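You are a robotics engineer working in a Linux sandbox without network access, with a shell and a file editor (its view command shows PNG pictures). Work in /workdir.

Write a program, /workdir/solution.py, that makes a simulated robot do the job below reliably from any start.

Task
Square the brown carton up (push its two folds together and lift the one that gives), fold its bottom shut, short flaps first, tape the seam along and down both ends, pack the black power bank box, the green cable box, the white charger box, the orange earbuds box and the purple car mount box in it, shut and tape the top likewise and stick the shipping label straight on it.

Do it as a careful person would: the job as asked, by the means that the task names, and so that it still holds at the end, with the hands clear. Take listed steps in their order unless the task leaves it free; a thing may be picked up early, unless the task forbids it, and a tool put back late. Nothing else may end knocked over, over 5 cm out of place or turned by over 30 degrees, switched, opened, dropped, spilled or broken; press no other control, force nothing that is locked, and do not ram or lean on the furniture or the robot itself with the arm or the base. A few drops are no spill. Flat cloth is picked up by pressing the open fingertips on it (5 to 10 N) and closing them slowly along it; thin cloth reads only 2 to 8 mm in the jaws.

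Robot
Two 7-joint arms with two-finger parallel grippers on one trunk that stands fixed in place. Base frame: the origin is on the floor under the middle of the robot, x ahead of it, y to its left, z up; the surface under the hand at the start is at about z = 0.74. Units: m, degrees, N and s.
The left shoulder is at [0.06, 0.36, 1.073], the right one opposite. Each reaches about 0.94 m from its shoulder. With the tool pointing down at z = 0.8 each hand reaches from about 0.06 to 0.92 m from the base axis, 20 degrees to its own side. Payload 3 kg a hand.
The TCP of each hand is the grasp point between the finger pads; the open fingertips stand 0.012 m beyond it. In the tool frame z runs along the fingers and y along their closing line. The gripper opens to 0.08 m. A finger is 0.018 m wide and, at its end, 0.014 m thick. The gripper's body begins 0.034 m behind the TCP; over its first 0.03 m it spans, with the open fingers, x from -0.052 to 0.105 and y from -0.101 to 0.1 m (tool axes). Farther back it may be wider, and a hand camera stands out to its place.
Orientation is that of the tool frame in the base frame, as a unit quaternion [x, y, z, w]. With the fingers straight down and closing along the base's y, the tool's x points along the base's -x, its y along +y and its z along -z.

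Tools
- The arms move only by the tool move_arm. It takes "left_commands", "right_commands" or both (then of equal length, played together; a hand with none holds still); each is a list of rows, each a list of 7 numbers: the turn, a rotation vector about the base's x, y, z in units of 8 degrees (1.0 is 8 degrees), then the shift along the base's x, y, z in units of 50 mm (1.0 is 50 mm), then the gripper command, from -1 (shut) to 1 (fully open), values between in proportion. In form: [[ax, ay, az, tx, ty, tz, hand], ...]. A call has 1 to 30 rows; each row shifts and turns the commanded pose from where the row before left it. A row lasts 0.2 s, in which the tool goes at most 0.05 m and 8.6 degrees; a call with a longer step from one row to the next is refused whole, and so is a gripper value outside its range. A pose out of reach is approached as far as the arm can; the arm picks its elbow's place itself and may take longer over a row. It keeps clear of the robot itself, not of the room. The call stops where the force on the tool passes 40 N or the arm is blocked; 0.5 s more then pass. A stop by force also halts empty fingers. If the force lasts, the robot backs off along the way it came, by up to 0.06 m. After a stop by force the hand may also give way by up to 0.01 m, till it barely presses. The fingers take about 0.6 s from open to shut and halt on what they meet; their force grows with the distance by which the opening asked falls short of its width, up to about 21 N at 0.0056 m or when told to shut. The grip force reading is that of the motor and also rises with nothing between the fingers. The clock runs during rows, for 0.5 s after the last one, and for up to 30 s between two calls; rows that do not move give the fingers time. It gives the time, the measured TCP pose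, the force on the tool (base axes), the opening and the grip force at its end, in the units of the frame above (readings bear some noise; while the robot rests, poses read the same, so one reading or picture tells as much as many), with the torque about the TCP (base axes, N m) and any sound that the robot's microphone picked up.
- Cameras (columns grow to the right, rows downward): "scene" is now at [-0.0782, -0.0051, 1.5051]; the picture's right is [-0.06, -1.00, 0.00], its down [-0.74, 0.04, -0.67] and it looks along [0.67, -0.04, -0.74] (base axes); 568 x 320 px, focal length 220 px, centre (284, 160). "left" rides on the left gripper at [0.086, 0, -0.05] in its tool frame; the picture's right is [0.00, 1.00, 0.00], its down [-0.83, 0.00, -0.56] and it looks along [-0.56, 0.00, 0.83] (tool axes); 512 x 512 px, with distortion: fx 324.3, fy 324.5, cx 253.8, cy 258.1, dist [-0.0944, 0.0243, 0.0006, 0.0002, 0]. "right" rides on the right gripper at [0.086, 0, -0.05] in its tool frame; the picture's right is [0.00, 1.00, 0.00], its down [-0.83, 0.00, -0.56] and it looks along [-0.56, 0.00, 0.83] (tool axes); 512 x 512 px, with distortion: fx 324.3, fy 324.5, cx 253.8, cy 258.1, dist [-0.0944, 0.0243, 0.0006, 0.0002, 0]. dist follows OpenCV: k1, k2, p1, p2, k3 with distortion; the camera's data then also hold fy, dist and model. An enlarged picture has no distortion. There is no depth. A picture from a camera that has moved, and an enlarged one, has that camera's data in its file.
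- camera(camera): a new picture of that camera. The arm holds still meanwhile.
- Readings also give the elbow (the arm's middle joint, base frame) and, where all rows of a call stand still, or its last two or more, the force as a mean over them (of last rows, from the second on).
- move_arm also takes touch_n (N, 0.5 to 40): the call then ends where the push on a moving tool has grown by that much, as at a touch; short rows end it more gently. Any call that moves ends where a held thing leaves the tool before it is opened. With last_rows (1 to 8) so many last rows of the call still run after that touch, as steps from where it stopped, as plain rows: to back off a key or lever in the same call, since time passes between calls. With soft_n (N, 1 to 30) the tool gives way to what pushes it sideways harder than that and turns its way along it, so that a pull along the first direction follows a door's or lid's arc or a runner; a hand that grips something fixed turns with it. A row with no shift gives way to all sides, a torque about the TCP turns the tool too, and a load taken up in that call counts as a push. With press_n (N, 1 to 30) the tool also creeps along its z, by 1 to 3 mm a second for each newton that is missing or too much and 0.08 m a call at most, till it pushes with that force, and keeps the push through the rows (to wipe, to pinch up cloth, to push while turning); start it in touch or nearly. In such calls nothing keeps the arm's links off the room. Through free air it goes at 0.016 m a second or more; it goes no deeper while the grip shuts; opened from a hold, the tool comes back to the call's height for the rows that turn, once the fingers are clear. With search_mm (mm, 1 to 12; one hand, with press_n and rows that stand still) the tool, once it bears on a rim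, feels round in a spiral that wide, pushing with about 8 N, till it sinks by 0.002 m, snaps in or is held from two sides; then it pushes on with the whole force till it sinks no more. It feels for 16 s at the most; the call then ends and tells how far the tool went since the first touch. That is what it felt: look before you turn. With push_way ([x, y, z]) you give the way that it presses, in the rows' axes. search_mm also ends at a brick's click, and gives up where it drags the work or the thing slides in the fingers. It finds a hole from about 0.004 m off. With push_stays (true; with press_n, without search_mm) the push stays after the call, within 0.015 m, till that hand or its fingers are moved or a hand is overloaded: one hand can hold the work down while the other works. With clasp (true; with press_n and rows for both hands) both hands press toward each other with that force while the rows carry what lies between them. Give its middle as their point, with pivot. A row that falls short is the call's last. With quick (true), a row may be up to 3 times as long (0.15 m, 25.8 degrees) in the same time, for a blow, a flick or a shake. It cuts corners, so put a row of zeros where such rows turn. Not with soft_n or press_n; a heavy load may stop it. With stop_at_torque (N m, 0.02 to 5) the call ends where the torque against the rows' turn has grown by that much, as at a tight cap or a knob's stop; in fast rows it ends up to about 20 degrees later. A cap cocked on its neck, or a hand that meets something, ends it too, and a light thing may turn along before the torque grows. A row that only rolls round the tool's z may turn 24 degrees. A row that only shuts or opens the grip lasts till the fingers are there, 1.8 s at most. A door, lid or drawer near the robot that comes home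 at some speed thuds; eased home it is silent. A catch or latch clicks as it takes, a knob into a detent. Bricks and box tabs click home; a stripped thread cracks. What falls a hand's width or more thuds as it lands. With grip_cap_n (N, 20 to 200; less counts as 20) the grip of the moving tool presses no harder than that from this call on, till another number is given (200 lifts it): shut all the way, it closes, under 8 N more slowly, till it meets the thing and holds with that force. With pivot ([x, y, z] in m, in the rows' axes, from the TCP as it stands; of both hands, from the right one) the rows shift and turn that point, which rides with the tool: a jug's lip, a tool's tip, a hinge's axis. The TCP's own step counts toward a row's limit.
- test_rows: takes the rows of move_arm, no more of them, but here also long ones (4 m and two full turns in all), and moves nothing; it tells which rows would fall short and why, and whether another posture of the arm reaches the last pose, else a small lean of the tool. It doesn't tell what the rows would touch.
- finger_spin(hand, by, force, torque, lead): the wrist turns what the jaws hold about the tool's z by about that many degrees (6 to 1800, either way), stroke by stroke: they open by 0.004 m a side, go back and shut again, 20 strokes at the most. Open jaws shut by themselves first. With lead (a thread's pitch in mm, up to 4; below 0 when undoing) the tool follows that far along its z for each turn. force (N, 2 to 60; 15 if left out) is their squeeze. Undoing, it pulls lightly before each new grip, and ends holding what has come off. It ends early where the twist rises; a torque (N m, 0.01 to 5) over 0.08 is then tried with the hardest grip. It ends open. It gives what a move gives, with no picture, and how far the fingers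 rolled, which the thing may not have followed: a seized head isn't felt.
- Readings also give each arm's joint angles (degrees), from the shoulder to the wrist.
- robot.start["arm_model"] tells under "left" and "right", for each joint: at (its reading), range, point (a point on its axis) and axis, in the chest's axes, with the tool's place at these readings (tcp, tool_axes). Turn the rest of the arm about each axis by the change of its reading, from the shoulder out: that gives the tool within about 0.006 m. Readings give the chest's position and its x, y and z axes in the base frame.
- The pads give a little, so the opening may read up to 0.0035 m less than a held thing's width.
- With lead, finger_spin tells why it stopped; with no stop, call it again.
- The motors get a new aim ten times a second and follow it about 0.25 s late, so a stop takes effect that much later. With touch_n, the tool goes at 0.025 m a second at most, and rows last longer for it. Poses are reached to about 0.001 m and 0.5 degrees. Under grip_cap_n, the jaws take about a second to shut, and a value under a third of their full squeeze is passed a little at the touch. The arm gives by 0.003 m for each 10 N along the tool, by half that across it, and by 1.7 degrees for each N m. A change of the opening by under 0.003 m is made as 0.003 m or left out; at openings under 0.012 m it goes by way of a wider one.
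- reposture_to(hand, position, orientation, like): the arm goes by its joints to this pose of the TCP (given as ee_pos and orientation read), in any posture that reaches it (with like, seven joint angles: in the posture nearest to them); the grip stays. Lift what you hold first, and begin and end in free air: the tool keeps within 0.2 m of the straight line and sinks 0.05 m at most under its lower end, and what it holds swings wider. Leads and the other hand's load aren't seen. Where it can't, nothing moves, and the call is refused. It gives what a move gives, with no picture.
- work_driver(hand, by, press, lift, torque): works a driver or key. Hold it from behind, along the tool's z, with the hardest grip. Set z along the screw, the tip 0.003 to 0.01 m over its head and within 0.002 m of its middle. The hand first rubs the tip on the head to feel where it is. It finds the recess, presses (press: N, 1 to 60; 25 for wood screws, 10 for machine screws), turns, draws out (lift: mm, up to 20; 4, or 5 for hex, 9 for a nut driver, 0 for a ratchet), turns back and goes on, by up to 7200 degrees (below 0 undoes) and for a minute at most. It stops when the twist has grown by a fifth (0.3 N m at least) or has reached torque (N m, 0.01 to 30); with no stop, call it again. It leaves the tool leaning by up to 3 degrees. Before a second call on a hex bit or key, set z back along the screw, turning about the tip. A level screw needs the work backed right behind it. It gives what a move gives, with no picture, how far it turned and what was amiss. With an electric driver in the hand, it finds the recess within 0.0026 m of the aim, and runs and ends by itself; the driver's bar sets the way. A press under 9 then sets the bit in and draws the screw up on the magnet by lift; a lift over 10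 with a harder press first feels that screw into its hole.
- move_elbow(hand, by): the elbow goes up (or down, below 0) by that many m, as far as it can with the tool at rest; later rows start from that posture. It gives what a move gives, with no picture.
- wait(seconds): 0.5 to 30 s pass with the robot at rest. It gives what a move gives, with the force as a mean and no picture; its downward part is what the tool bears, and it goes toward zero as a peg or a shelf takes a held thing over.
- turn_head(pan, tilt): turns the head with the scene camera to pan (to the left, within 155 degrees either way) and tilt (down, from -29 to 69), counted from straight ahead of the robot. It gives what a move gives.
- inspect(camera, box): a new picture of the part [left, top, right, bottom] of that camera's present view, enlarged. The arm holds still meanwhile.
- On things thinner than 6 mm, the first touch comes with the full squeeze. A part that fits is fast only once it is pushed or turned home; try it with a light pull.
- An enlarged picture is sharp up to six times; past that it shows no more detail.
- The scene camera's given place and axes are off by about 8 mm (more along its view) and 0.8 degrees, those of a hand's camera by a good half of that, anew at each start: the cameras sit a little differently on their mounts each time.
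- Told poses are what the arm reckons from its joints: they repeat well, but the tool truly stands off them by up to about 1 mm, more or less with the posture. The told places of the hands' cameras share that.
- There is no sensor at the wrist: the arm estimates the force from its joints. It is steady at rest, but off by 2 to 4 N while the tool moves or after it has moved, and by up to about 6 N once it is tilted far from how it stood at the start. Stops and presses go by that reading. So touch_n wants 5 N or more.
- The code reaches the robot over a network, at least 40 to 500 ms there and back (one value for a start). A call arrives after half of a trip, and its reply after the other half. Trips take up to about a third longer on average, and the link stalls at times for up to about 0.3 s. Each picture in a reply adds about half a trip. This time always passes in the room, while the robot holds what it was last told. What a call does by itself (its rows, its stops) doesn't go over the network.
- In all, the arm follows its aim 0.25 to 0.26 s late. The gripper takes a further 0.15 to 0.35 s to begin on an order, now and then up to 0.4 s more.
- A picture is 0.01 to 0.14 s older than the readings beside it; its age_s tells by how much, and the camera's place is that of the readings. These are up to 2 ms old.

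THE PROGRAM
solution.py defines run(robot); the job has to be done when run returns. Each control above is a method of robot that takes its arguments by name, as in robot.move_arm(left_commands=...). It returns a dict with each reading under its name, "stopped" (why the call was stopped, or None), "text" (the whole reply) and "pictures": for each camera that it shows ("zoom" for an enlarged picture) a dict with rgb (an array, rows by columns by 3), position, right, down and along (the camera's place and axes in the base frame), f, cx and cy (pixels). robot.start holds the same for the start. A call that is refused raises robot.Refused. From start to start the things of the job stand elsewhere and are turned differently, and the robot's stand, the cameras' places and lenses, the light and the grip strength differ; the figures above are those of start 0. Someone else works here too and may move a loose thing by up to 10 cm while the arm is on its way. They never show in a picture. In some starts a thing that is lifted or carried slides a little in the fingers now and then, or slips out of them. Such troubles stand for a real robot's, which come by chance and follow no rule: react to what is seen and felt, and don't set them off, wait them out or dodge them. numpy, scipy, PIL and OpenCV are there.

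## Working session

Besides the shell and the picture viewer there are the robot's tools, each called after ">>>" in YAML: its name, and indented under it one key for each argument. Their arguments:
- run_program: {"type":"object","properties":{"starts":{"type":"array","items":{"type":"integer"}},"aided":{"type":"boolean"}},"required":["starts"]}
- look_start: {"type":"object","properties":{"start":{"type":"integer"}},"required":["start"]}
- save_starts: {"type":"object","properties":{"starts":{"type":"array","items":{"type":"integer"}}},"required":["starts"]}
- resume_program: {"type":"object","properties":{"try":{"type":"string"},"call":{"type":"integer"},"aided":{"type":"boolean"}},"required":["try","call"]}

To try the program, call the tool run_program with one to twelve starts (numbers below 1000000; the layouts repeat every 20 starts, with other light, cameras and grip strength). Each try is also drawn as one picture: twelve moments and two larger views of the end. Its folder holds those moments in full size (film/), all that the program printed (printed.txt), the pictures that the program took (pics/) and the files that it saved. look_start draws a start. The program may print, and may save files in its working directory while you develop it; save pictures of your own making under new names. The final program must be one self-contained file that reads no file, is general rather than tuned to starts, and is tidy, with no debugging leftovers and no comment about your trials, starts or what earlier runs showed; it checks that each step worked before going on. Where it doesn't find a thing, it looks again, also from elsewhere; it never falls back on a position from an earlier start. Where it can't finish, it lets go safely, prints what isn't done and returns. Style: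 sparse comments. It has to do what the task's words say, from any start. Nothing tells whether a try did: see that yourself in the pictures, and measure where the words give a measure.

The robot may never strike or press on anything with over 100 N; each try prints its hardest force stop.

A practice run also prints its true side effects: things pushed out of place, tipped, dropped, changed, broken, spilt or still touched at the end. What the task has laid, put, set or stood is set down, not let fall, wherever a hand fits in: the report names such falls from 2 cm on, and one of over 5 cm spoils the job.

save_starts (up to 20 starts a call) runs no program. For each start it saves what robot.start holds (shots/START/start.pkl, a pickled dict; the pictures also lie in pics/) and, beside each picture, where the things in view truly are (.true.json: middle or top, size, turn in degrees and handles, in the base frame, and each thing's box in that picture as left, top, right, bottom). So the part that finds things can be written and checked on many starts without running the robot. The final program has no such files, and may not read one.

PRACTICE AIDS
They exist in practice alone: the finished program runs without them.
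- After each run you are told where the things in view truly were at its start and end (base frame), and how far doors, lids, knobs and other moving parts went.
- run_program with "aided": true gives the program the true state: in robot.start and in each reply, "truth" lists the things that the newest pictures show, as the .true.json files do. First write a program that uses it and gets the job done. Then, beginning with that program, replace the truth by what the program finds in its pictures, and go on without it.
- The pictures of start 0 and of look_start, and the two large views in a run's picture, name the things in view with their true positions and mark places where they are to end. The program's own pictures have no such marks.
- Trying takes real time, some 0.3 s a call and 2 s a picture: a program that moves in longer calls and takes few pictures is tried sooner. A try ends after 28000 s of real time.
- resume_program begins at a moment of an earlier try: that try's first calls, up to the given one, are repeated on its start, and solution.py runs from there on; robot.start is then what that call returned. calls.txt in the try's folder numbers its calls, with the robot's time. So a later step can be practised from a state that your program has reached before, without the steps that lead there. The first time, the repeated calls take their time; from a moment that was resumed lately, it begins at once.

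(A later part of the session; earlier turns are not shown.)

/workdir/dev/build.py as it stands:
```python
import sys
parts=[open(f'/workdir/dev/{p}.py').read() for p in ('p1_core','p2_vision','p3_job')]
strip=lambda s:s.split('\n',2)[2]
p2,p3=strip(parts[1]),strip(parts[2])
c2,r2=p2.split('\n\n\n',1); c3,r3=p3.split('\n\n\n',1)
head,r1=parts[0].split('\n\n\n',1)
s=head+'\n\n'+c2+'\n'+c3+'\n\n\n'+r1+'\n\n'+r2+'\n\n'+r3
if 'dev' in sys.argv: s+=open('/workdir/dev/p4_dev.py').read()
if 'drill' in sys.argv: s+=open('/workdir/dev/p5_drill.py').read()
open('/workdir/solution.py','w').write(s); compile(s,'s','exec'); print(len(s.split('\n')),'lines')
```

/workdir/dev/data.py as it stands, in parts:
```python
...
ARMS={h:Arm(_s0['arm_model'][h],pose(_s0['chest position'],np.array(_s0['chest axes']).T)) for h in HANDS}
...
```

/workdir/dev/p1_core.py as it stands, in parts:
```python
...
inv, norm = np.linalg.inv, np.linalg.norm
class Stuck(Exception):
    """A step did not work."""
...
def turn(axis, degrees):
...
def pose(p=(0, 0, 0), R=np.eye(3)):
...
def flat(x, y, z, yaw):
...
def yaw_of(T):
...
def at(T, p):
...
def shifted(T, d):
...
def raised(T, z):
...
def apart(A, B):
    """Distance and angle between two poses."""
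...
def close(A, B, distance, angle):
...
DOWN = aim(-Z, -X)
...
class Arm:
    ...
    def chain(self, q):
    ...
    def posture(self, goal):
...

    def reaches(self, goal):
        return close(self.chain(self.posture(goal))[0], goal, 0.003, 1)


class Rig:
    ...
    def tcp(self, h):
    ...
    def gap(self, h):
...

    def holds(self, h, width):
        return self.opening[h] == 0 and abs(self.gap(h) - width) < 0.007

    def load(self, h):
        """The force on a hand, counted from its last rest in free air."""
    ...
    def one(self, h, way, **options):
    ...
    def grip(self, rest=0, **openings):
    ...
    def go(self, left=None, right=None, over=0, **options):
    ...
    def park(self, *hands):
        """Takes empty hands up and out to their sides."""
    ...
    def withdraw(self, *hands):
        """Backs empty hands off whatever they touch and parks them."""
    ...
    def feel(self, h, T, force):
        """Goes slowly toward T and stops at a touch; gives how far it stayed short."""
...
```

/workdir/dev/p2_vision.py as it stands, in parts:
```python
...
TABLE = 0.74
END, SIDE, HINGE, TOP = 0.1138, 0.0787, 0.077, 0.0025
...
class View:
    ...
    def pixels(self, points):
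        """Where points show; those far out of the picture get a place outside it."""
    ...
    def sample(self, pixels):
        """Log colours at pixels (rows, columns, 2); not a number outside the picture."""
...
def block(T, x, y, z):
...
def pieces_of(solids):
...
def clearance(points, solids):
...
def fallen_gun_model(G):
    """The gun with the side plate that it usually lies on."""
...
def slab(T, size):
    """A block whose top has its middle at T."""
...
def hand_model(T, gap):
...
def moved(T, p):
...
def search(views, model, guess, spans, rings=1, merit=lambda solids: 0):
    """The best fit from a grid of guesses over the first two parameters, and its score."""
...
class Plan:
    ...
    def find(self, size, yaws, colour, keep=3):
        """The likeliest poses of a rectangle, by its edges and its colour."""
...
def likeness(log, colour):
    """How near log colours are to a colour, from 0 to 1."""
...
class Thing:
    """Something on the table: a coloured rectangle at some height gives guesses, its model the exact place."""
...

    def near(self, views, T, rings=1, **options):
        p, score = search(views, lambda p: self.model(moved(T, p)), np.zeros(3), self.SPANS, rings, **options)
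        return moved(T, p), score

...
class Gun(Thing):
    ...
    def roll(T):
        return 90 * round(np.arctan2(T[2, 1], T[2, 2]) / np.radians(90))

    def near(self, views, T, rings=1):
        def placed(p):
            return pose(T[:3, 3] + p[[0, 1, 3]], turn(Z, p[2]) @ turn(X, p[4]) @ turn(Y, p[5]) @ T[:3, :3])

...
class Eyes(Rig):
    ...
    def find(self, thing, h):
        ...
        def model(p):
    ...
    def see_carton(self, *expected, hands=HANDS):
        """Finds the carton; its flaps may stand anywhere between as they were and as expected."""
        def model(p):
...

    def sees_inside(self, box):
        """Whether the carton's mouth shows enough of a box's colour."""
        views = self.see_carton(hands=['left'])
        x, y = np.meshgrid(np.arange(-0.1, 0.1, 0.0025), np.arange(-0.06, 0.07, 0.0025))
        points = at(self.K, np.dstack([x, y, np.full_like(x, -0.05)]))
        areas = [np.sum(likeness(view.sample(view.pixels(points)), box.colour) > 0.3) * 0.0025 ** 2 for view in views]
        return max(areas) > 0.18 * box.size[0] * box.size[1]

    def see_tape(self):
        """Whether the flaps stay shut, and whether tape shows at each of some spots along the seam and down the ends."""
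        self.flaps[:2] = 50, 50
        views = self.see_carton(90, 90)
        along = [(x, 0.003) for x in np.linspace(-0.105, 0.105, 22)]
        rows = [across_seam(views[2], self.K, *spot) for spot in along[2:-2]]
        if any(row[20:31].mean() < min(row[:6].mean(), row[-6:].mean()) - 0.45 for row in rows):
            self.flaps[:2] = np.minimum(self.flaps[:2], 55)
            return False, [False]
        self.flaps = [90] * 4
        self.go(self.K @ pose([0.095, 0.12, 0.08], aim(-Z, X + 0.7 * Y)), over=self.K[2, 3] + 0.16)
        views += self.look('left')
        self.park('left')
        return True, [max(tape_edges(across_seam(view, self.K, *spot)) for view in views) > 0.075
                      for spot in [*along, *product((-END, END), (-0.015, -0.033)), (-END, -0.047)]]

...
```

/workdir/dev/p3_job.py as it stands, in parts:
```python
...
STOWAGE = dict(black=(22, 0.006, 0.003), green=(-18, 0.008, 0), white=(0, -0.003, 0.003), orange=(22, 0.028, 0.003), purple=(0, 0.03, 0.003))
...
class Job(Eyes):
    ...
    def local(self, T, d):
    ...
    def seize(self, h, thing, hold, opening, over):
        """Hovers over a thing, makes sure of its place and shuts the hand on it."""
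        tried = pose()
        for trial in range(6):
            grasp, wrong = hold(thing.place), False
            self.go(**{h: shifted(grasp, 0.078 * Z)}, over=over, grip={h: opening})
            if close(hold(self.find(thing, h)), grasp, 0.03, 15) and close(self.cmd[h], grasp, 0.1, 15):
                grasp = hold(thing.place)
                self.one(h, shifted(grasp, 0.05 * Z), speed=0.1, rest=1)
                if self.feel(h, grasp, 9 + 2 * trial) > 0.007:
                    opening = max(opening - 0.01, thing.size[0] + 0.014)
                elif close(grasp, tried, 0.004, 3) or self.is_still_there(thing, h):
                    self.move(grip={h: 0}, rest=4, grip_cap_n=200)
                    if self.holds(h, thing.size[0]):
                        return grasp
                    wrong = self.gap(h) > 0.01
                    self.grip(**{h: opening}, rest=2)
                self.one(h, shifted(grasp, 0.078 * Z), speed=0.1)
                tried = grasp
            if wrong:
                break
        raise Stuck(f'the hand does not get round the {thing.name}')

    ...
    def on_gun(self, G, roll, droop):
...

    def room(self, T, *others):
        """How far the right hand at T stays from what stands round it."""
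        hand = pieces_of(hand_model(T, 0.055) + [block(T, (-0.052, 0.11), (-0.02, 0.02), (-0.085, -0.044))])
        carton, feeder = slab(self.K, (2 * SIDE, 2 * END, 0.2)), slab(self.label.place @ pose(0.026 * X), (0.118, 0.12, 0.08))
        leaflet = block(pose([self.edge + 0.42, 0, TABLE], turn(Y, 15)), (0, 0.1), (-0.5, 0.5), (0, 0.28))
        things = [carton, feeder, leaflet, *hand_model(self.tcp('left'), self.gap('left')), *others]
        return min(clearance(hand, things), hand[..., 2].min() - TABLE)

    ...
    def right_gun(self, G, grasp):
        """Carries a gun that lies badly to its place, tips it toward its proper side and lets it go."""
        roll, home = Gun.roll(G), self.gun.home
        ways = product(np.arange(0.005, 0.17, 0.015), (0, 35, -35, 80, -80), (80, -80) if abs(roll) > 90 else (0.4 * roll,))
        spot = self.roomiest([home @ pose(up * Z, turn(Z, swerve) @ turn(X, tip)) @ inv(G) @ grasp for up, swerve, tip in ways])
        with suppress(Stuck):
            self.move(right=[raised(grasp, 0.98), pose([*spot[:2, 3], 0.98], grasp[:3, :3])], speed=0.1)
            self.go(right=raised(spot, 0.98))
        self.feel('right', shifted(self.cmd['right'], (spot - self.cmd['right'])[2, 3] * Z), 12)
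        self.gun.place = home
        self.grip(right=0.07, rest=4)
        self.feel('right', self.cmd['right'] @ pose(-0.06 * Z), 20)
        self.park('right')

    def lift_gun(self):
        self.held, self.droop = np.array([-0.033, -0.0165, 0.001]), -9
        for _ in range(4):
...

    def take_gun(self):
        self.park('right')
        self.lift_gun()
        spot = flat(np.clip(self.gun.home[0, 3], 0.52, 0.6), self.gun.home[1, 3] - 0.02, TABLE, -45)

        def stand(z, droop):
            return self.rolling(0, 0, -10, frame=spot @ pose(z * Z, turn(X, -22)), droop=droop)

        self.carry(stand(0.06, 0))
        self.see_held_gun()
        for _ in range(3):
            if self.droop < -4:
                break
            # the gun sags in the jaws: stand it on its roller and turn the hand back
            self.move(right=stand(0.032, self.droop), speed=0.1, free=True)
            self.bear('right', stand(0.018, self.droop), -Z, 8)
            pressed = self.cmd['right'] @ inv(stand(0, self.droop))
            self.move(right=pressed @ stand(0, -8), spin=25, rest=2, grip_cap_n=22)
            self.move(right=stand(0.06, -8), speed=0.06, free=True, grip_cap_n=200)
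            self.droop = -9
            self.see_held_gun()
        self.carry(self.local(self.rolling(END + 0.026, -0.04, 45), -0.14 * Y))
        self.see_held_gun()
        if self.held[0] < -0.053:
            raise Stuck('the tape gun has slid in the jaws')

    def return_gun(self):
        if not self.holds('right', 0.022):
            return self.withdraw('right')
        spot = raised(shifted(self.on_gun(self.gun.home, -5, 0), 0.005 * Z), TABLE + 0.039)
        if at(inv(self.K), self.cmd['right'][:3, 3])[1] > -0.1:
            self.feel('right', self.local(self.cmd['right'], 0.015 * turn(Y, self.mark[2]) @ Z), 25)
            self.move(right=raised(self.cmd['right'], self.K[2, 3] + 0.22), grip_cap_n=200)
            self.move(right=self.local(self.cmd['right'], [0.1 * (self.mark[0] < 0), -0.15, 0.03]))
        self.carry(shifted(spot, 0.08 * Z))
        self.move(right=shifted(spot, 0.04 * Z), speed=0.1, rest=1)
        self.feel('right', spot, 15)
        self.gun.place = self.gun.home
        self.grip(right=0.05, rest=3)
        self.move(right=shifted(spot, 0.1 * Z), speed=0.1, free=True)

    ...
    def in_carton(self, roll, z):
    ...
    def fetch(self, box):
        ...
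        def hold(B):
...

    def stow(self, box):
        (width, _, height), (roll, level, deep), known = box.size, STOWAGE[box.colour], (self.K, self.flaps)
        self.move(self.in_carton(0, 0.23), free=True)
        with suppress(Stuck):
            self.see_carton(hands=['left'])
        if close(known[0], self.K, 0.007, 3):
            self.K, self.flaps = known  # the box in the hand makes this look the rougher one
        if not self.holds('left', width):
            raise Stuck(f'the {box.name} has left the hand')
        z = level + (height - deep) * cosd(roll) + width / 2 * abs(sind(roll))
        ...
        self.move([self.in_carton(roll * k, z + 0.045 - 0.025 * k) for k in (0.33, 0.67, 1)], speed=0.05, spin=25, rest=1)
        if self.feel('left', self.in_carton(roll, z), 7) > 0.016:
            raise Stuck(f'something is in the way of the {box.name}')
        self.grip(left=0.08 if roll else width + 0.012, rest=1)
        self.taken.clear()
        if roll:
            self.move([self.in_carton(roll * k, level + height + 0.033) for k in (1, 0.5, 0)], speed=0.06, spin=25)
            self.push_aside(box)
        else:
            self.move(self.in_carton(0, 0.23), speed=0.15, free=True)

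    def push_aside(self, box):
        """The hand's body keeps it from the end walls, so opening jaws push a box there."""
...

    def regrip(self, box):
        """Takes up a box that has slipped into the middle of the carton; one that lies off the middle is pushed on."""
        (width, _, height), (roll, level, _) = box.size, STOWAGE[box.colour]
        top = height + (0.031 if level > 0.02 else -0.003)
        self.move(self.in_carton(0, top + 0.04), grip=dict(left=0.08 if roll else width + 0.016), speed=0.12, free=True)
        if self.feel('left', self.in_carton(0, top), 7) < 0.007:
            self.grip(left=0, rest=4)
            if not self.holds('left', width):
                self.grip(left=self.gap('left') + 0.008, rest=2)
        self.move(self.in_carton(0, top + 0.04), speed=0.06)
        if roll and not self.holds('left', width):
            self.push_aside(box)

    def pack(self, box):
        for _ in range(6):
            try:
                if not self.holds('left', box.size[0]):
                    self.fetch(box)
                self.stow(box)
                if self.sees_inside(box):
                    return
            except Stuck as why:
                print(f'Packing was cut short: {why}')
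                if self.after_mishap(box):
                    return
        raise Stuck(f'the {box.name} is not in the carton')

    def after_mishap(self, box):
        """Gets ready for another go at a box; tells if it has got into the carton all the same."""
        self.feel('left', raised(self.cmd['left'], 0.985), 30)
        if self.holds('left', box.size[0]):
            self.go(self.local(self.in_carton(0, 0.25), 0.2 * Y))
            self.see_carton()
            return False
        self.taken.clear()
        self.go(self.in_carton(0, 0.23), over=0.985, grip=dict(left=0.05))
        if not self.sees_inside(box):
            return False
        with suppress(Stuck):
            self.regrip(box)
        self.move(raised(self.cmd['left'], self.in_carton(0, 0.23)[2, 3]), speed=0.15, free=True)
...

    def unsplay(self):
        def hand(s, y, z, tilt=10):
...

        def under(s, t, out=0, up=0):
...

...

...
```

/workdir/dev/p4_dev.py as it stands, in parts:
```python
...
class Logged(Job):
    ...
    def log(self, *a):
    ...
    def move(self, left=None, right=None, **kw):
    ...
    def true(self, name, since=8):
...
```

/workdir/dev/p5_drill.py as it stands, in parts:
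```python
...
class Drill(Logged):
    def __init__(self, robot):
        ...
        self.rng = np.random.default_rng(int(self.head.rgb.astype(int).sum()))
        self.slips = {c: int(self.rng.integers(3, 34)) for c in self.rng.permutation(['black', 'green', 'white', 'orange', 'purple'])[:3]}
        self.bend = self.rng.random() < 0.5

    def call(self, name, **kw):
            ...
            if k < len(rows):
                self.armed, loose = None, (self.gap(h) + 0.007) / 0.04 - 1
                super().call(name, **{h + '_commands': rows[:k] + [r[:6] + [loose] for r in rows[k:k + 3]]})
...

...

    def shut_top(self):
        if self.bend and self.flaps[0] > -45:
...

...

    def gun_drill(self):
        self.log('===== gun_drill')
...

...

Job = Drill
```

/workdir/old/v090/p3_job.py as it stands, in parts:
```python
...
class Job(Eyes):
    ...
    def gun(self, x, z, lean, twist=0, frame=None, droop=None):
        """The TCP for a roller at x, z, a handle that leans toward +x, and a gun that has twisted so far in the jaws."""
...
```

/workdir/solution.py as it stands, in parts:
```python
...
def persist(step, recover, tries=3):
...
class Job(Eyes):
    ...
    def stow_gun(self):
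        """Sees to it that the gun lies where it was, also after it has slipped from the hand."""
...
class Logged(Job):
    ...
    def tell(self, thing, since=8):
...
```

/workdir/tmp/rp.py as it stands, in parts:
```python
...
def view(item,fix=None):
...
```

```bash
cd /workdir; cp dev/p1_core.py old/p1_096.py; cp dev/p2_vision.py old/p2_096.py; cp dev/p3_job.py old/p3_096.py
python3 - <<'EOF'
import re
def sub(f,a,b):
    s=open(f).read(); assert s.count(a)==1,(f,a,s.count(a)); open(f,'w').write(s.replace(a,b))
P1,P2,P3,P4='dev/p1_core.py','dev/p2_vision.py','dev/p3_job.py','dev/p4_dev.py'
sub(P1,"""    def reaches(self, goal):
        return close(self.chain(self.posture(goal))[0], goal, 0.003, 1)
""","""    def reaches(self, goal, bend=-90):
        \"\"\"Whether the arm gets to a pose with its wrist bent by that much at least.\"\"\"
        q = self.posture(goal)
        return close(self.chain(q)[0], goal, 0.003, 1) and q[5] > bend
""")
sub(P1,"""    def holds(self, h, width):
        return self.opening[h] == 0 and abs(self.gap(h) - width) < 0.007
""","""    def holds(self, h, width, slack=0.007):
        return self.opening[h] == 0 and abs(self.gap(h) - width) < slack
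""")
sub(P2,"""    def near(self, views, T, rings=1, **options):
        p, score = search(views, lambda p: self.model(moved(T, p))""","""    def width(self):
        \"\"\"What the jaws read when they hold it, and by how much that may vary.\"\"\"
        return self.size[0], 0.007

    def near(self, views, T, rings=1, **options):
        p, score = search(views, lambda p: self.model(moved(T, p))""")
sub(P2,"""        return 90 * round(np.arctan2(T[2, 1], T[2, 2]) / np.radians(90))
""","""        return 90 * round(np.arctan2(T[2, 1], T[2, 2]) / np.radians(90))

    def width(self):
        return (0.04, 0.022) if self.roll(self.place) else super().width()
""")
sub(P3,"""            grasp, wrong = hold(thing.place), False
            self.go(**{h: shifted(grasp, 0.078 * Z)}, over=over, grip={h: opening})
            if close(hold(self.find(thing, h)), grasp, 0.03, 15) and close(self.cmd[h], grasp, 0.1, 15):
                grasp = hold(thing.place)
                self.one(h, shifted(grasp, 0.05 * Z), speed=0.1, rest=1)
""","""            place, aimed, wrong = thing.place, hold(thing.place), False
            self.go(**{h: shifted(aimed, 0.078 * Z)}, over=over, grip={h: opening})
            found = self.find(thing, h)
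            grasp = min(hold(found), found @ inv(place) @ aimed, key=lambda T: apart(T, aimed)[1])
            if close(grasp, aimed, 0.03, 15):
                self.one(h, shifted(grasp, 0.05 * Z), speed=0.1, rest=1)
""")
sub(P3,"""                    opening = max(opening - 0.01, thing.size[0] + 0.014)
""","""                    opening = max(opening - 0.01, min(opening, sum(thing.width()) + 0.007))
""")
sub(P3,"if self.holds(h, thing.size[0]):\n                        return grasp","if self.holds(h, *thing.width()):\n                        return grasp")
s=open(P3).read()
a=s.index("    def room(self, T, *others):"); b=s.index("    def take_gun(self):")
s=s[:a]+'''    def room(self, T, gap=0.055, others=()):
        """How far the right hand at T stays from what stands round it."""
        hand = pieces_of(hand_model(T, gap) + [block(T, (-0.052, 0.11), (-0.02, 0.02), (-0.085, -0.044))])
        carton, feeder = slab(self.K, (2 * SIDE, 2 * END, 0.2)), slab(self.label.place @ pose(0.026 * X), (0.118, 0.12, 0.08))
        leaflet = block(pose([self.edge + 0.42, 0, TABLE], turn(Y, 15)), (0, 0.1), (-0.5, 0.5), (0, 0.28))
        things = [carton, feeder, leaflet, *hand_model(self.tcp('left'), self.gap('left')), *others]
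        return min(clearance(hand, things), hand[..., 2].min() - TABLE)

    def roomiest(self, poses, others=()):
        """The first of these poses that the right hand reaches with room to spare, else the one with the most room."""
        ranked = sorted(poses, key=lambda T: -min(self.room(T, 0.078, others), 0.004))
        handy = (T for T in ranked[:24] if all(self.arms['right'].reaches(P, 12) for P in (raised(T, 0.95), T)))
        return next(handy, ranked[0])

    def hold_gun(self, G):
        """The grasp for taping; where the gun lies badly for that, any that gets round its roll or its handle."""
        usual, roll = self.on_gun(G, -10, -9), Gun.roll(G)
        if not roll and self.room(usual) > -0.005 and self.arms['right'].reaches(usual):
            return usual
        spots = [(u, -0.0165, up) for u in (-0.033, -0.068, -0.085, -0.1, -0.12)[bool(roll):] for up in (0, 0.01)]
        ways = product([(0.036, 0.0095, 0.034)] * (abs(roll) == 90) + spots, (0, 20, -25), (0, -12, 12), (0, 180))
        return self.roomiest([G @ pose([u, v, 0], turn(X, -roll) @ turn(X, lean) @ turn(Y, -droop)) @ pose(up * Z, turn(Z, side) @ DOWN)
                              for (u, v, up), droop, lean, side in ways], fallen_gun_model(G))

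    def right_gun(self, G, grasp):
        """Turns a gun that lies badly round in free air, tips it toward its proper side over its place and lets it go."""
        roll, home, clear = Gun.roll(G), self.gun.home, [0.55, -0.38, 1.03]
        ways = product(np.arange(0.005, 0.17, 0.015), (0, 30, -30, 70, -70), (0, 0.03, -0.03, 0.06), (80, -80) if abs(roll) > 90 else (0.45 * roll,))
        spot = self.roomiest([home @ pose([0, aside, up], turn(Z, swerve) @ turn(X, tip)) @ inv(flat(*G[:3, 3], yaw_of(G)) @ pose(R=turn(X, roll))) @ grasp
                              for up, swerve, aside, tip in ways])
        for T in (raised(grasp, 0.95), pose(clear, grasp[:3, :3]), pose(clear, spot[:3, :3]), raised(spot, 0.98)):
            with suppress(Stuck):
                self.go(right=T, speed=0.15)
        self.feel('right', shifted(self.cmd['right'], (spot - self.cmd['right'])[2, 3] * Z), 12)
        self.gun.place = home
        self.grip(right=0.078, rest=4)
        self.feel('right', self.cmd['right'] @ pose(-0.07 * Z), 20)
        self.park('right')

    def lift_gun(self):
        self.held, self.droop = np.array([-0.033, -0.0165, 0.001]), -9
        for _ in range(4):
            grasp = self.seize('right', self.gun, self.hold_gun, 0.078 if Gun.roll(self.gun.place) else 0.055, 0.95)
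            G = self.gun.place
            if close(grasp, self.on_gun(G, -10, -9), 0.001, 1):
                self.move(right=shifted(self.on_gun(G, 0, -9), 0.08 * Z), speed=0.06, rest=1)
                if not close(G, self.gun.home, 0.12, 40):
                    self.go(right=shifted(self.on_gun(self.gun.home, 0, -9), 0.1 * Z), over=1.0)
                return
            self.right_gun(G, grasp)
            self.find(self.gun, 'right')
        raise Stuck('the tape gun cannot be picked up')

'''+s[b:]
open(P3,'w').write(s)
sub(P3,"""        if not self.holds('right', 0.022):
            return self.withdraw('right')""","""        if not self.holds('right', 0.027, 0.014):
            return self.withdraw('right')""")
sub(P3,"""        self.park('right')
        self.see_carton()
        if self.load('left')[2] < 4""","""        self.park('right')
        self.find(self.gun, 'right')
        self.see_carton()
        if self.load('left')[2] < 4""")
EOF
cat > tmp/gr.py <<'EOF'
import sys; sys.path.insert(0,'/workdir/dev')
from data import *
from p3_job import *
import re
def job_of(run,n):
    fs=sorted(glob.glob(f'/workdir/runs/{run}/rec_*_is_still_there.pkl')+glob.glob(f'/workdir/runs/{run}/rec_*_see.pkl'),key=lambda f:int(f.split('rec_')[1].split('_')[0]))
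    r=[pickle.load(open(f,'rb')) for f in fs if int(f.split('rec_')[1].split('_')[0])>=n][0]
    ck=sorted(glob.glob(f'/workdir/runs/{run}/ck_*.pkl'),key=lambda f:int(f.split('ck_')[1][:-4]))
    d,places=pickle.load(open(ck[0],'rb'))
    j=Job.__new__(Job); j.__dict__.update(d); j.arms=ARMS; j.K=r['guess']
    j.gun=Gun(); j.gun.home=places[2]; j.gun.place=r['places']['tape gun']
    j.label=Thing('label','white',(0.076,0.114,0),0,0); j.label.place=places[3]
    j.tcp=lambda h:r['tcp'][h]; j.gap=lambda h:r['gap'][h]
    j.held,j.droop=np.array([-0.033,-0.0165,0.001]),-9
    return j
def check(j,name):
    G=j.gun.place; t=time.process_time(); g=j.hold_gun(G); t=time.process_time()-t; arm=ARMS['right']
    rel=inv(G)@g
    print(name,'G',G[:3,3].round(3),round(yaw_of(G)),Gun.roll(G),'pitch',round(np.degrees(np.arcsin(G[2,0]))),'| grasp',rel[:3,3].round(3),'z',g[:3,2].round(2),'room %.3f'%j.room(g,.078,fallen_gun_model(G)),arm.reaches(g),arm.posture(g).round().astype(int),'%.1fs'%t)
    out=[]
    j.go=lambda right,**k:out.append(right); j.cmd={'right':g}
    j.feel=lambda h,T,f:out.append(T); j.grip=j.park=lambda *a,**k:0
    spots=[]; old=j.roomiest
    j.roomiest=lambda *a:(spots.append(old(*a)),spots[-1])[1]
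    t=time.process_time(); j.right_gun(G,g); t=time.process_time()-t
    s=spots[0]; Gs=s@inv(rel); D=inv(j.gun.home)@Gs
    print('     spot',s[:3,3].round(3),'gun off',D[:3,3].round(3),round(yaw_of(D)),'low %.3f'%(pieces_of(fallen_gun_model(Gs))[...,2].min()-TABLE),'room %.3f'%j.room(s,.078),arm.posture(s).round().astype(int),[int(arm.reaches(T)) for T in out[:4]+[s]],[int(arm.posture(T)[6]) for T in out[:4]],'%.1fs'%t)
if __name__=='__main__':
  for s,n in ((166,274),(167,280),(168,216),(169,221),(171,226),(172,243),(173,235)):
    check(job_of(f'096_start{s}',n),s)
EOF
python3 tmp/gr.py
```

```text
166 G [ 0.619 -0.215  0.786] -45 90 pitch 6 | grasp [0.036 0.044 0.   ] z [ 0.07 -0.08 -0.99] room 0.012 True [  5  28   7 120 -17  30  71] 0.3s
     spot [ 0.736 -0.196  0.805] gun off [ 0.    -0.     0.005] -25 low -0.016 room 0.006 [ 23  71   4  48 -42  96  51] [1, 1, 1, 1, 1] [66, 46, 49, 43] 0.3s
167 G [ 0.711 -0.167  0.789] 165 -90 pitch 21 | grasp [ 0.036 -0.025  0.   ] z [-0.34  0.11 -0.93] room 0.011 True [   3   48   15   83    0   68 -150] 0.3s
     spot [ 0.661 -0.266  0.813] gun off [0.   0.06 0.02] -16 low -0.001 room 0.010 [-10  35  11 116  79  43 -67] [1, 1, 1, 1, 1] [-149, -170, -52, -48] 0.2s
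168 G [ 0.662 -0.183  0.805] 158 -90 pitch 8 | grasp [ 0.036 -0.025  0.   ] z [-0.13  0.06 -0.99] room 0.012 True [   3   32   15  111   -4   44 -138] 0.3s
     spot [ 0.631 -0.329  0.808] gun off [-0.   -0.    0.02] 24 low -0.006 room 0.006 [-16  45   9  95  31  77 -63] [1, 1, 1, 1, 1] [-139, -162, -60, -55] 0.3s
169 G [ 0.616 -0.062  0.792] 175 -90 pitch 19 | grasp [-0.068 -0.017 -0.   ] z [-0.32  0.03 -0.95] room 0.005 True [  12   58   16   70   -6   69 -149] 0.3s
     spot [ 0.495 -0.166  0.815] gun off [0.   0.03 0.05] -15 low 0.029 room 0.008 [  0  20  14 142 108  40 -85] [1, 1, 1, 1, 1] [-148, -177, -50, -53] 0.3s
171 G [ 0.493 -0.309  0.781] 0 -90 pitch 33 | grasp [-0.064 -0.025  0.002] z [ 0.13 -0.17 -0.98] room 0.004 True [ -8  18   8 152 -81  12  84] 0.8s
     spot [ 0.552 -0.228  0.797] gun off [-0.     0.06   0.035] -26 low 0.002 room 0.009 [ -5  27  13 131  66  38 -55] [1, 1, 1, 1, 1] [23, 12, -37, -33] 0.3s
172 G [ 0.633 -0.121  0.802] -159 -90 pitch 1 | grasp [-0.068 -0.016  0.   ] z [-0.01  0.01 -1.  ] room 0.012 True [ 12  44  12  92 -11  45   8] 0.2s
     spot [ 0.515 -0.302  0.814] gun off [0.    0.03  0.035] 69 low 0.005 room 0.019 [ -4  37   7 107   8  84 101] [1, 1, 1, 1, 1] [6, -24, 98, 103] 1.1s
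173 G [ 0.653 -0.405  0.79 ] 152 -90 pitch 21 | grasp [ 0.036 -0.025 -0.   ] z [-0.32  0.17 -0.93] room 0.006 True [-10  34   5 105   6  60  19] 0.3s
     spot [ 0.512 -0.268  0.812] gun off [-0.    0.06  0.02] 14 low -0.001 room 0.007 [-12  26   8 131  58  59 100] [1, 1, 1, 1, 1] [20, 20, 116, 115] 0.3s
```

```bash
cd /workdir; python3 - <<'EOF'
def sub(f,a,b):
    s=open(f).read(); assert s.count(a)==1,(f,a,s.count(a)); open(f,'w').write(s.replace(a,b))
P1,P2,P3,P4='dev/p1_core.py','dev/p2_vision.py','dev/p3_job.py','dev/p4_dev.py'
sub(P3,"if close(grasp, aimed, 0.03, 15):","if close(grasp, aimed, 0.03, 15) and close(self.cmd[h], aimed, 0.1, 15):")
sub(P3,"max(opening - 0.01, min(opening, sum(thing.width()) + 0.007))","max(opening - 0.01, sum(thing.width()) + 0.007)")
s=open(P2).read()
a=s.index("    def sees_inside(self, box):"); b=s.index("    def see_tape(self):")
s=s[:a]+'''    def see_inside(self, box):
        """How far along the carton its mouth shows a box's colour; None if it shows too little of it."""
        views = self.see_carton(hands=['left'])
        x, y = np.meshgrid(np.arange(-0.1, 0.1, 0.0025), np.arange(-0.06, 0.07, 0.0025))
        points = at(self.K, np.dstack([x, y, np.full_like(x, -0.05)]))
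        shown = max((x[likeness(view.sample(view.pixels(points)), box.colour) > 0.3] for view in views), key=len)
        return np.median(shown) if len(shown) * 0.0025 ** 2 > 0.18 * box.size[0] * box.size[1] else None

'''+s[b:]
open(P2,'w').write(s)
s=open(P3).read()
a=s.index("    def regrip(self, box):"); b=s.index("    def unsplay(self):")
s=s[:a]+'''    def regrip(self, box):
        """Takes up a box that has slipped into the middle of the carton."""
        width, _, height = box.size
        top = height + (0.028 if STOWAGE[box.colour][1] > 0.02 else -0.003)
        for opening in (width + 0.016, 0.08):
            self.move(self.in_carton(0, top + 0.05), grip=dict(left=opening), speed=0.12, free=True)
            if self.feel('left', self.in_carton(0, top), 7) < 0.011:
                self.grip(left=0, rest=4)
                if not self.holds('left', width):
                    self.grip(left=self.gap('left') + 0.008, rest=2)
            self.move(self.in_carton(0, top + 0.05), speed=0.06)
            if self.holds('left', width):
                return

    def pack(self, box):
        for trial in range(6):
            try:
                if not self.holds('left', box.size[0]):
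                    self.fetch(box)
                self.stow(box, trial > 1)
                if self.see_inside(box) is not None:
                    return
            except Stuck as why:
                print(f'Packing was cut short: {why}')
                if self.after_mishap(box):
                    return
        raise Stuck(f'the {box.name} is not in the carton')

    def after_mishap(self, box):
        """Gets ready for another go at a box; tells if it has got into the carton all the same."""
        self.feel('left', raised(self.cmd['left'], 0.985), 30)
        if self.holds('left', box.size[0]):
            self.go(self.local(self.in_carton(0, 0.25), 0.2 * Y))
            self.see_carton()
            return False
        self.taken.clear()
        self.go(self.in_carton(0, 0.23), over=0.985, grip=dict(left=0.05))
        x = self.see_inside(box)
        if x is None:
            return False
        with suppress(Stuck):
            self.regrip(box)
            if not self.holds('left', box.size[0]) and x * np.sign(STOWAGE[box.colour][0]) > 0.012:
                self.push_aside(box)
        self.move(raised(self.cmd['left'], self.in_carton(0, 0.23)[2, 3]), speed=0.15, free=True)
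        return not self.holds('left', box.size[0])

'''+s[b:]
open(P3,'w').write(s)
sub(P3,"    def stow(self, box):\n","    def stow(self, box, anyhow):\n        \"\"\"Lays the held box in its place; with anyhow, also on top of what lies there.\"\"\"\n")
sub(P3,"""        if self.feel('left', self.in_carton(roll, z), 7) > 0.016:
            raise""","""        short = self.feel('left', self.in_carton(roll, z), 7)
        if short > (0.094 - level - height if anyhow else 0.016):
            raise""")
sub(P3,"""        if roll:
            self.move([self.in_carton(roll * k, level + height + 0.033) for k in (1, 0.5, 0)], speed=0.06, spin=25)
            self.push_aside(box)
        else:
            self.move(self.in_carton(0, 0.23), speed=0.15, free=True)
""","""        if roll:
            self.move([self.in_carton(roll * k, level + height + 0.033 + short * anyhow) for k in (1, 0.5, 0)], speed=0.06, spin=25)
        if roll and short <= 0.016:
            self.push_aside(box)
        else:
            self.move(self.in_carton(0, 0.23), speed=0.15, free=True)
""")
s=open(P4).read()
a=s.index("    def sees_inside(self, box):"); b=s.index("    def see_tape(self):")
s=s[:a]+'''    def see_inside(self, box):
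        x, t = super().see_inside(box), self.true(box.name)
        self.log('   inside', box.colour, '!! no' if x is None else round(x, 3),
                 (np.round(at(inv(self.K), t['centre']) + 0.095 * Z, 3).tolist(), round(t['yaw'] - yaw_of(self.K)), t['tilt']) if t else '')
        return x

'''+s[b:]
open(P4,'w').write(s)
EOF
grep -n "sees_inside" dev/*.py tmp/mock.py; cat tmp/mock.py | head -70; grep -n "DRILL bent" -A8 runs/096_start*/log.txt | cut -c1-200 | head -30; grep -c "shut_top" runs/096_start*/log.txt
```

```text
tmp/mock.py:48:    def sees_inside(s,*a): return random.random()>P*10
import sys,pickle,random,os; sys.path.insert(0,'/workdir'); os.chdir('/tmp')
import solution as S
from solution import *
s0=pickle.load(open('/workdir/shots/0/start.pkl','rb'))
P=float(sys.argv[1])
class R:
    class Refused(Exception): pass
    def __init__(s):
        s.start=s0; s.now={k:v for k,v in s0.items() if k not in('pictures','text')}; s.n=0; s.rows=0
        s.arms={h:Arm(s0['arm_model'][h],pose(s0['chest position'],np.array(s0['chest axes']).T)) for h in HANDS}
    def put(s,h,T,seed=None):
        s.now[h+'_ee_pos']=T[:3,3].tolist(); s.now[h+'_orientation']=Rotation.from_matrix(T[:3,:3]).as_quat().tolist()
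        q,m=s.arms[h].solve(T,s.now[h+'_joint angles'] if seed is None else seed); s.now[h+'_joint angles']=q.tolist()
        if m>.004 and not P: print('unreach',h,T[:3,3].round(3),round(m,3),q.round(),s.arms[h].posture(T).round(),s.arms[h].reaches(T),[f.name for f in __import__('traceback').extract_stack()][-7:-3])
    def move_arm(s,**k):
        s.n+=1; s.now=dict(s.now,stopped=None,heard='rip' if random.random()>P*10 else None)
        assert len({len(k[h+'_commands']) for h in HANDS if h+'_commands' in k})==1
        for h in HANDS:
            T=pose(s.now[h+'_ee_pos'],Rotation.from_quat(s.now[h+'_orientation']).as_matrix())
            for i,r in enumerate(k.get(h+'_commands',[])):
                assert norm(r[3:6])<=1.0001 and norm(r[:3])<=1.075 and abs(r[6])<=1,r
                T=pose(T[:3,3]+np.array(r[3:6])*.05,Rotation.from_rotvec(np.array(r[:3])*8,degrees=True).as_matrix()@T[:3,:3]); s.now[h+'_finger_gap']=(r[6]+1)*.04
                if i%5==4: s.put(h,T)
            if h+'_commands' in k: s.put(h,T)
        if random.random()<P: s.now['stopped']='mock'
        return s.now
    def reposture_to(s,hand,position,orientation,like):
        s.now=dict(s.now); s.put(hand,pose(position,Rotation.from_quat(orientation).as_matrix()),like); return s.now
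class M(S.Job):
    def look(s,*a,**k): return []
    def take_stock(s,v):
        s.edge=e=float(os.environ.get('E',.38)); d=float(os.environ.get('D',.05)); s.bound=.19+d; s.lane=np.clip(0,s.bound-.27,s.bound-.21)
        s.mat.place=flat(e+.205,.305+d,.748,0); s.blank.place=flat(e+.16,.04+d,.74,5); s.gun.home=s.gun.place=flat(e+.2,-.33+d,.769,8); s.label.place=flat(e+.2,-.5+d,.815,0)
        for b,(x,y) in zip(s.boxes,((.11,.25),(.2,.36),(.23,.25),(.31,.36),(.33,.25))): b.home=b.place=flat(e+x,y+d,.748+b.size[2],random.choice((0,180)))
    def see(s,t,*a,**k):
        if random.random()<P*3: raise Stuck('unseen')
        return t.place
    def find(s,t,h):
        if t is s.gun and random.random()<P*20:
            roll,pitch,hh=random.choice(Gun.RESTS); t.place=flat(s.gun.home[0,3]+.03,s.gun.home[1,3]+.04,TABLE+hh,random.uniform(-60,60))@pose(R=turn(Y,-pitch)@turn(X,roll))@pose([.06,.0165,0])
        elif t is s.gun and s.gun.place[2,2]<.999: t.place=s.gun.home
        return s.see(t)
    def is_still_there(s,*a): return random.random()>P*10
    def scan(s,h,c): return [],0,0
    def see_tube(s,T): return T
    def see_carton(s,*e,**k): s.flaps=list(np.r_[e,s.flaps[len(e):]]); return []
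    def see_held_gun(s,*a): s.droop=5 if random.random()<.3 else -9
    def sees_inside(s,*a): return random.random()>P*10
    def see_tape(s):
        s.go(s.K @ pose([0.095, 0.12, 0.08], aim(-Z, X + 0.7 * Y)), over=s.K[2, 3] + 0.16); s.park('left')
        return random.random()>P*30,[random.random()>P*40]*4
    def see_held_label(s,S): return pose()
    def see_stuck_label(s,S): pass
    def holds(s,h,w): return s.opening[h]==0 and random.random()>P*5
    def bear(s,h,T,*a): s.one(h,T)
    def squeeze(s,a): return 9
    def load(s,h): return np.array([0,0,10 if random.random()>.3 else 0])
S.Job=M
S.Box.within=lambda b,*a: (flat(.6,.33,.748+b.size[2],random.uniform(-90,90)),1+random.random())
for seed in range(int(sys.argv[2])):
    random.seed(seed); r=R(); S.run(r); print(seed,r.n)
runs/096_start164/log.txt:1
runs/096_start165/log.txt:1
runs/096_start166/log.txt:1
runs/096_start167/log.txt:0
runs/096_start168/log.txt:0
runs/096_start169/log.txt:0
runs/096_start170/log.txt:0
runs/096_start171/log.txt:0
runs/096_start172/log.txt:0
runs/096_start173/log.txt:0
runs/096_start174/log.txt:1
runs/096_start175/log.txt:1
```

```bash
cd /workdir; python3 - <<'EOF'
s=open('dev/p5_drill.py').read()
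s=s.replace("""        self.slips = {c: int(self.rng.integers(3, 34)) for c in self.rng.permutation(['black', 'green', 'white', 'orange', 'purple'])[:3]}
        self.bend = self.rng.random() < 0.5
""","""        self.slips = {c: int(self.rng.integers(3, 10)) for c in self.rng.permutation(['black', 'green', 'white', 'orange', 'purple'])[:2]}
        self.bend, self.kind = True, 'box' if self.rng.random() < 0.36 else 'gun'
""")
s=s.replace("(self.gap(h) + 0.007) / 0.04 - 1","min(1, (self.gap(h) + 0.016) / 0.04 - 1)")
a=s.index("    def pack(self, box):"); b=s.index("    def shut_top(self):")
s=s[:a]+'''    def stow(self, box, anyhow):
        self.armed = ['left', self.slips.pop(box.colour)] if box.colour in self.slips else None
        try:
            super().stow(box, anyhow)
        finally:
            self.armed = None

'''+s[b:]
a=s.index("    def gun_drill(self):"); b=s.index("Job = Drill")
s=s[:a]+'''    def take_gun(self):
        if self.now['time'] > 1000:
            raise ValueError('drill time is up')
        super().take_gun()

    def lift_gun(self):
        if self.now['time'] > 1050:
            raise ValueError('drill time is up')
        super().lift_gun()

    def gun_drill(self):
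        self.log('===== gun_drill')
        while self.now['time'] < 760:
            self.armed = ['right', int(self.rng.integers(22, 54))]
            persist(self.take_gun, self.start_over, 4)
            self.log('   !! drill holds the gun')
            self.stow_gun()
            self.armed = None
            self.log('   !! drill end', self.tell(self.gun, 12), np.round(apart(self.gun.place, self.gun.home), 3))
        self.withdraw('left')

    def steps(self):
        steps = super().steps()
        return steps[:3] + [('drill', self.gun_drill)] if self.kind == 'gun' else steps[:-2]


'''+s[b:]
open('dev/p5_drill.py','w').write(s)
m=open('tmp/mock.py').read()
m=m.replace("def sees_inside(s,*a): return random.random()>P*10","def see_inside(s,*a): return random.uniform(-.03,.03) if random.random()>P*10 else None").replace("def holds(s,h,w):","def holds(s,h,w,*a):")
open('tmp/mock.py','w').write(m)
EOF
python3 dev/build.py && python3 tmp/mock.py 0 1 && timeout 500 python3 tmp/mock.py 0.01 6 2>&1 | grep -v "Trying\|cut short" | cut -c1-160; cp solution.py old/sol_097_tidy.py; python3 dev/build.py dev drill; python3 -c "import solution"
```

```text
1722 lines
The carton is packed, taped and labelled.
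0 348
Stopped: mock. Not done: sticking the label on.
0 436
Stopped: mock. Not done: sticking the label on.
1 388
Stopped: the tape does not lie all along the seam. Not done: taping its bottom, turning it upright, packing the black power bank box, packing the green cable bo
2 308
The carton is packed, taped and labelled.
3 388
The carton is packed, taped and labelled.
4 508
Stopped: mock. Not done: taping its bottom, turning it upright, packing the black power bank box, packing the green cable box, packing the white charger box, pa
5 117
2008 lines
```

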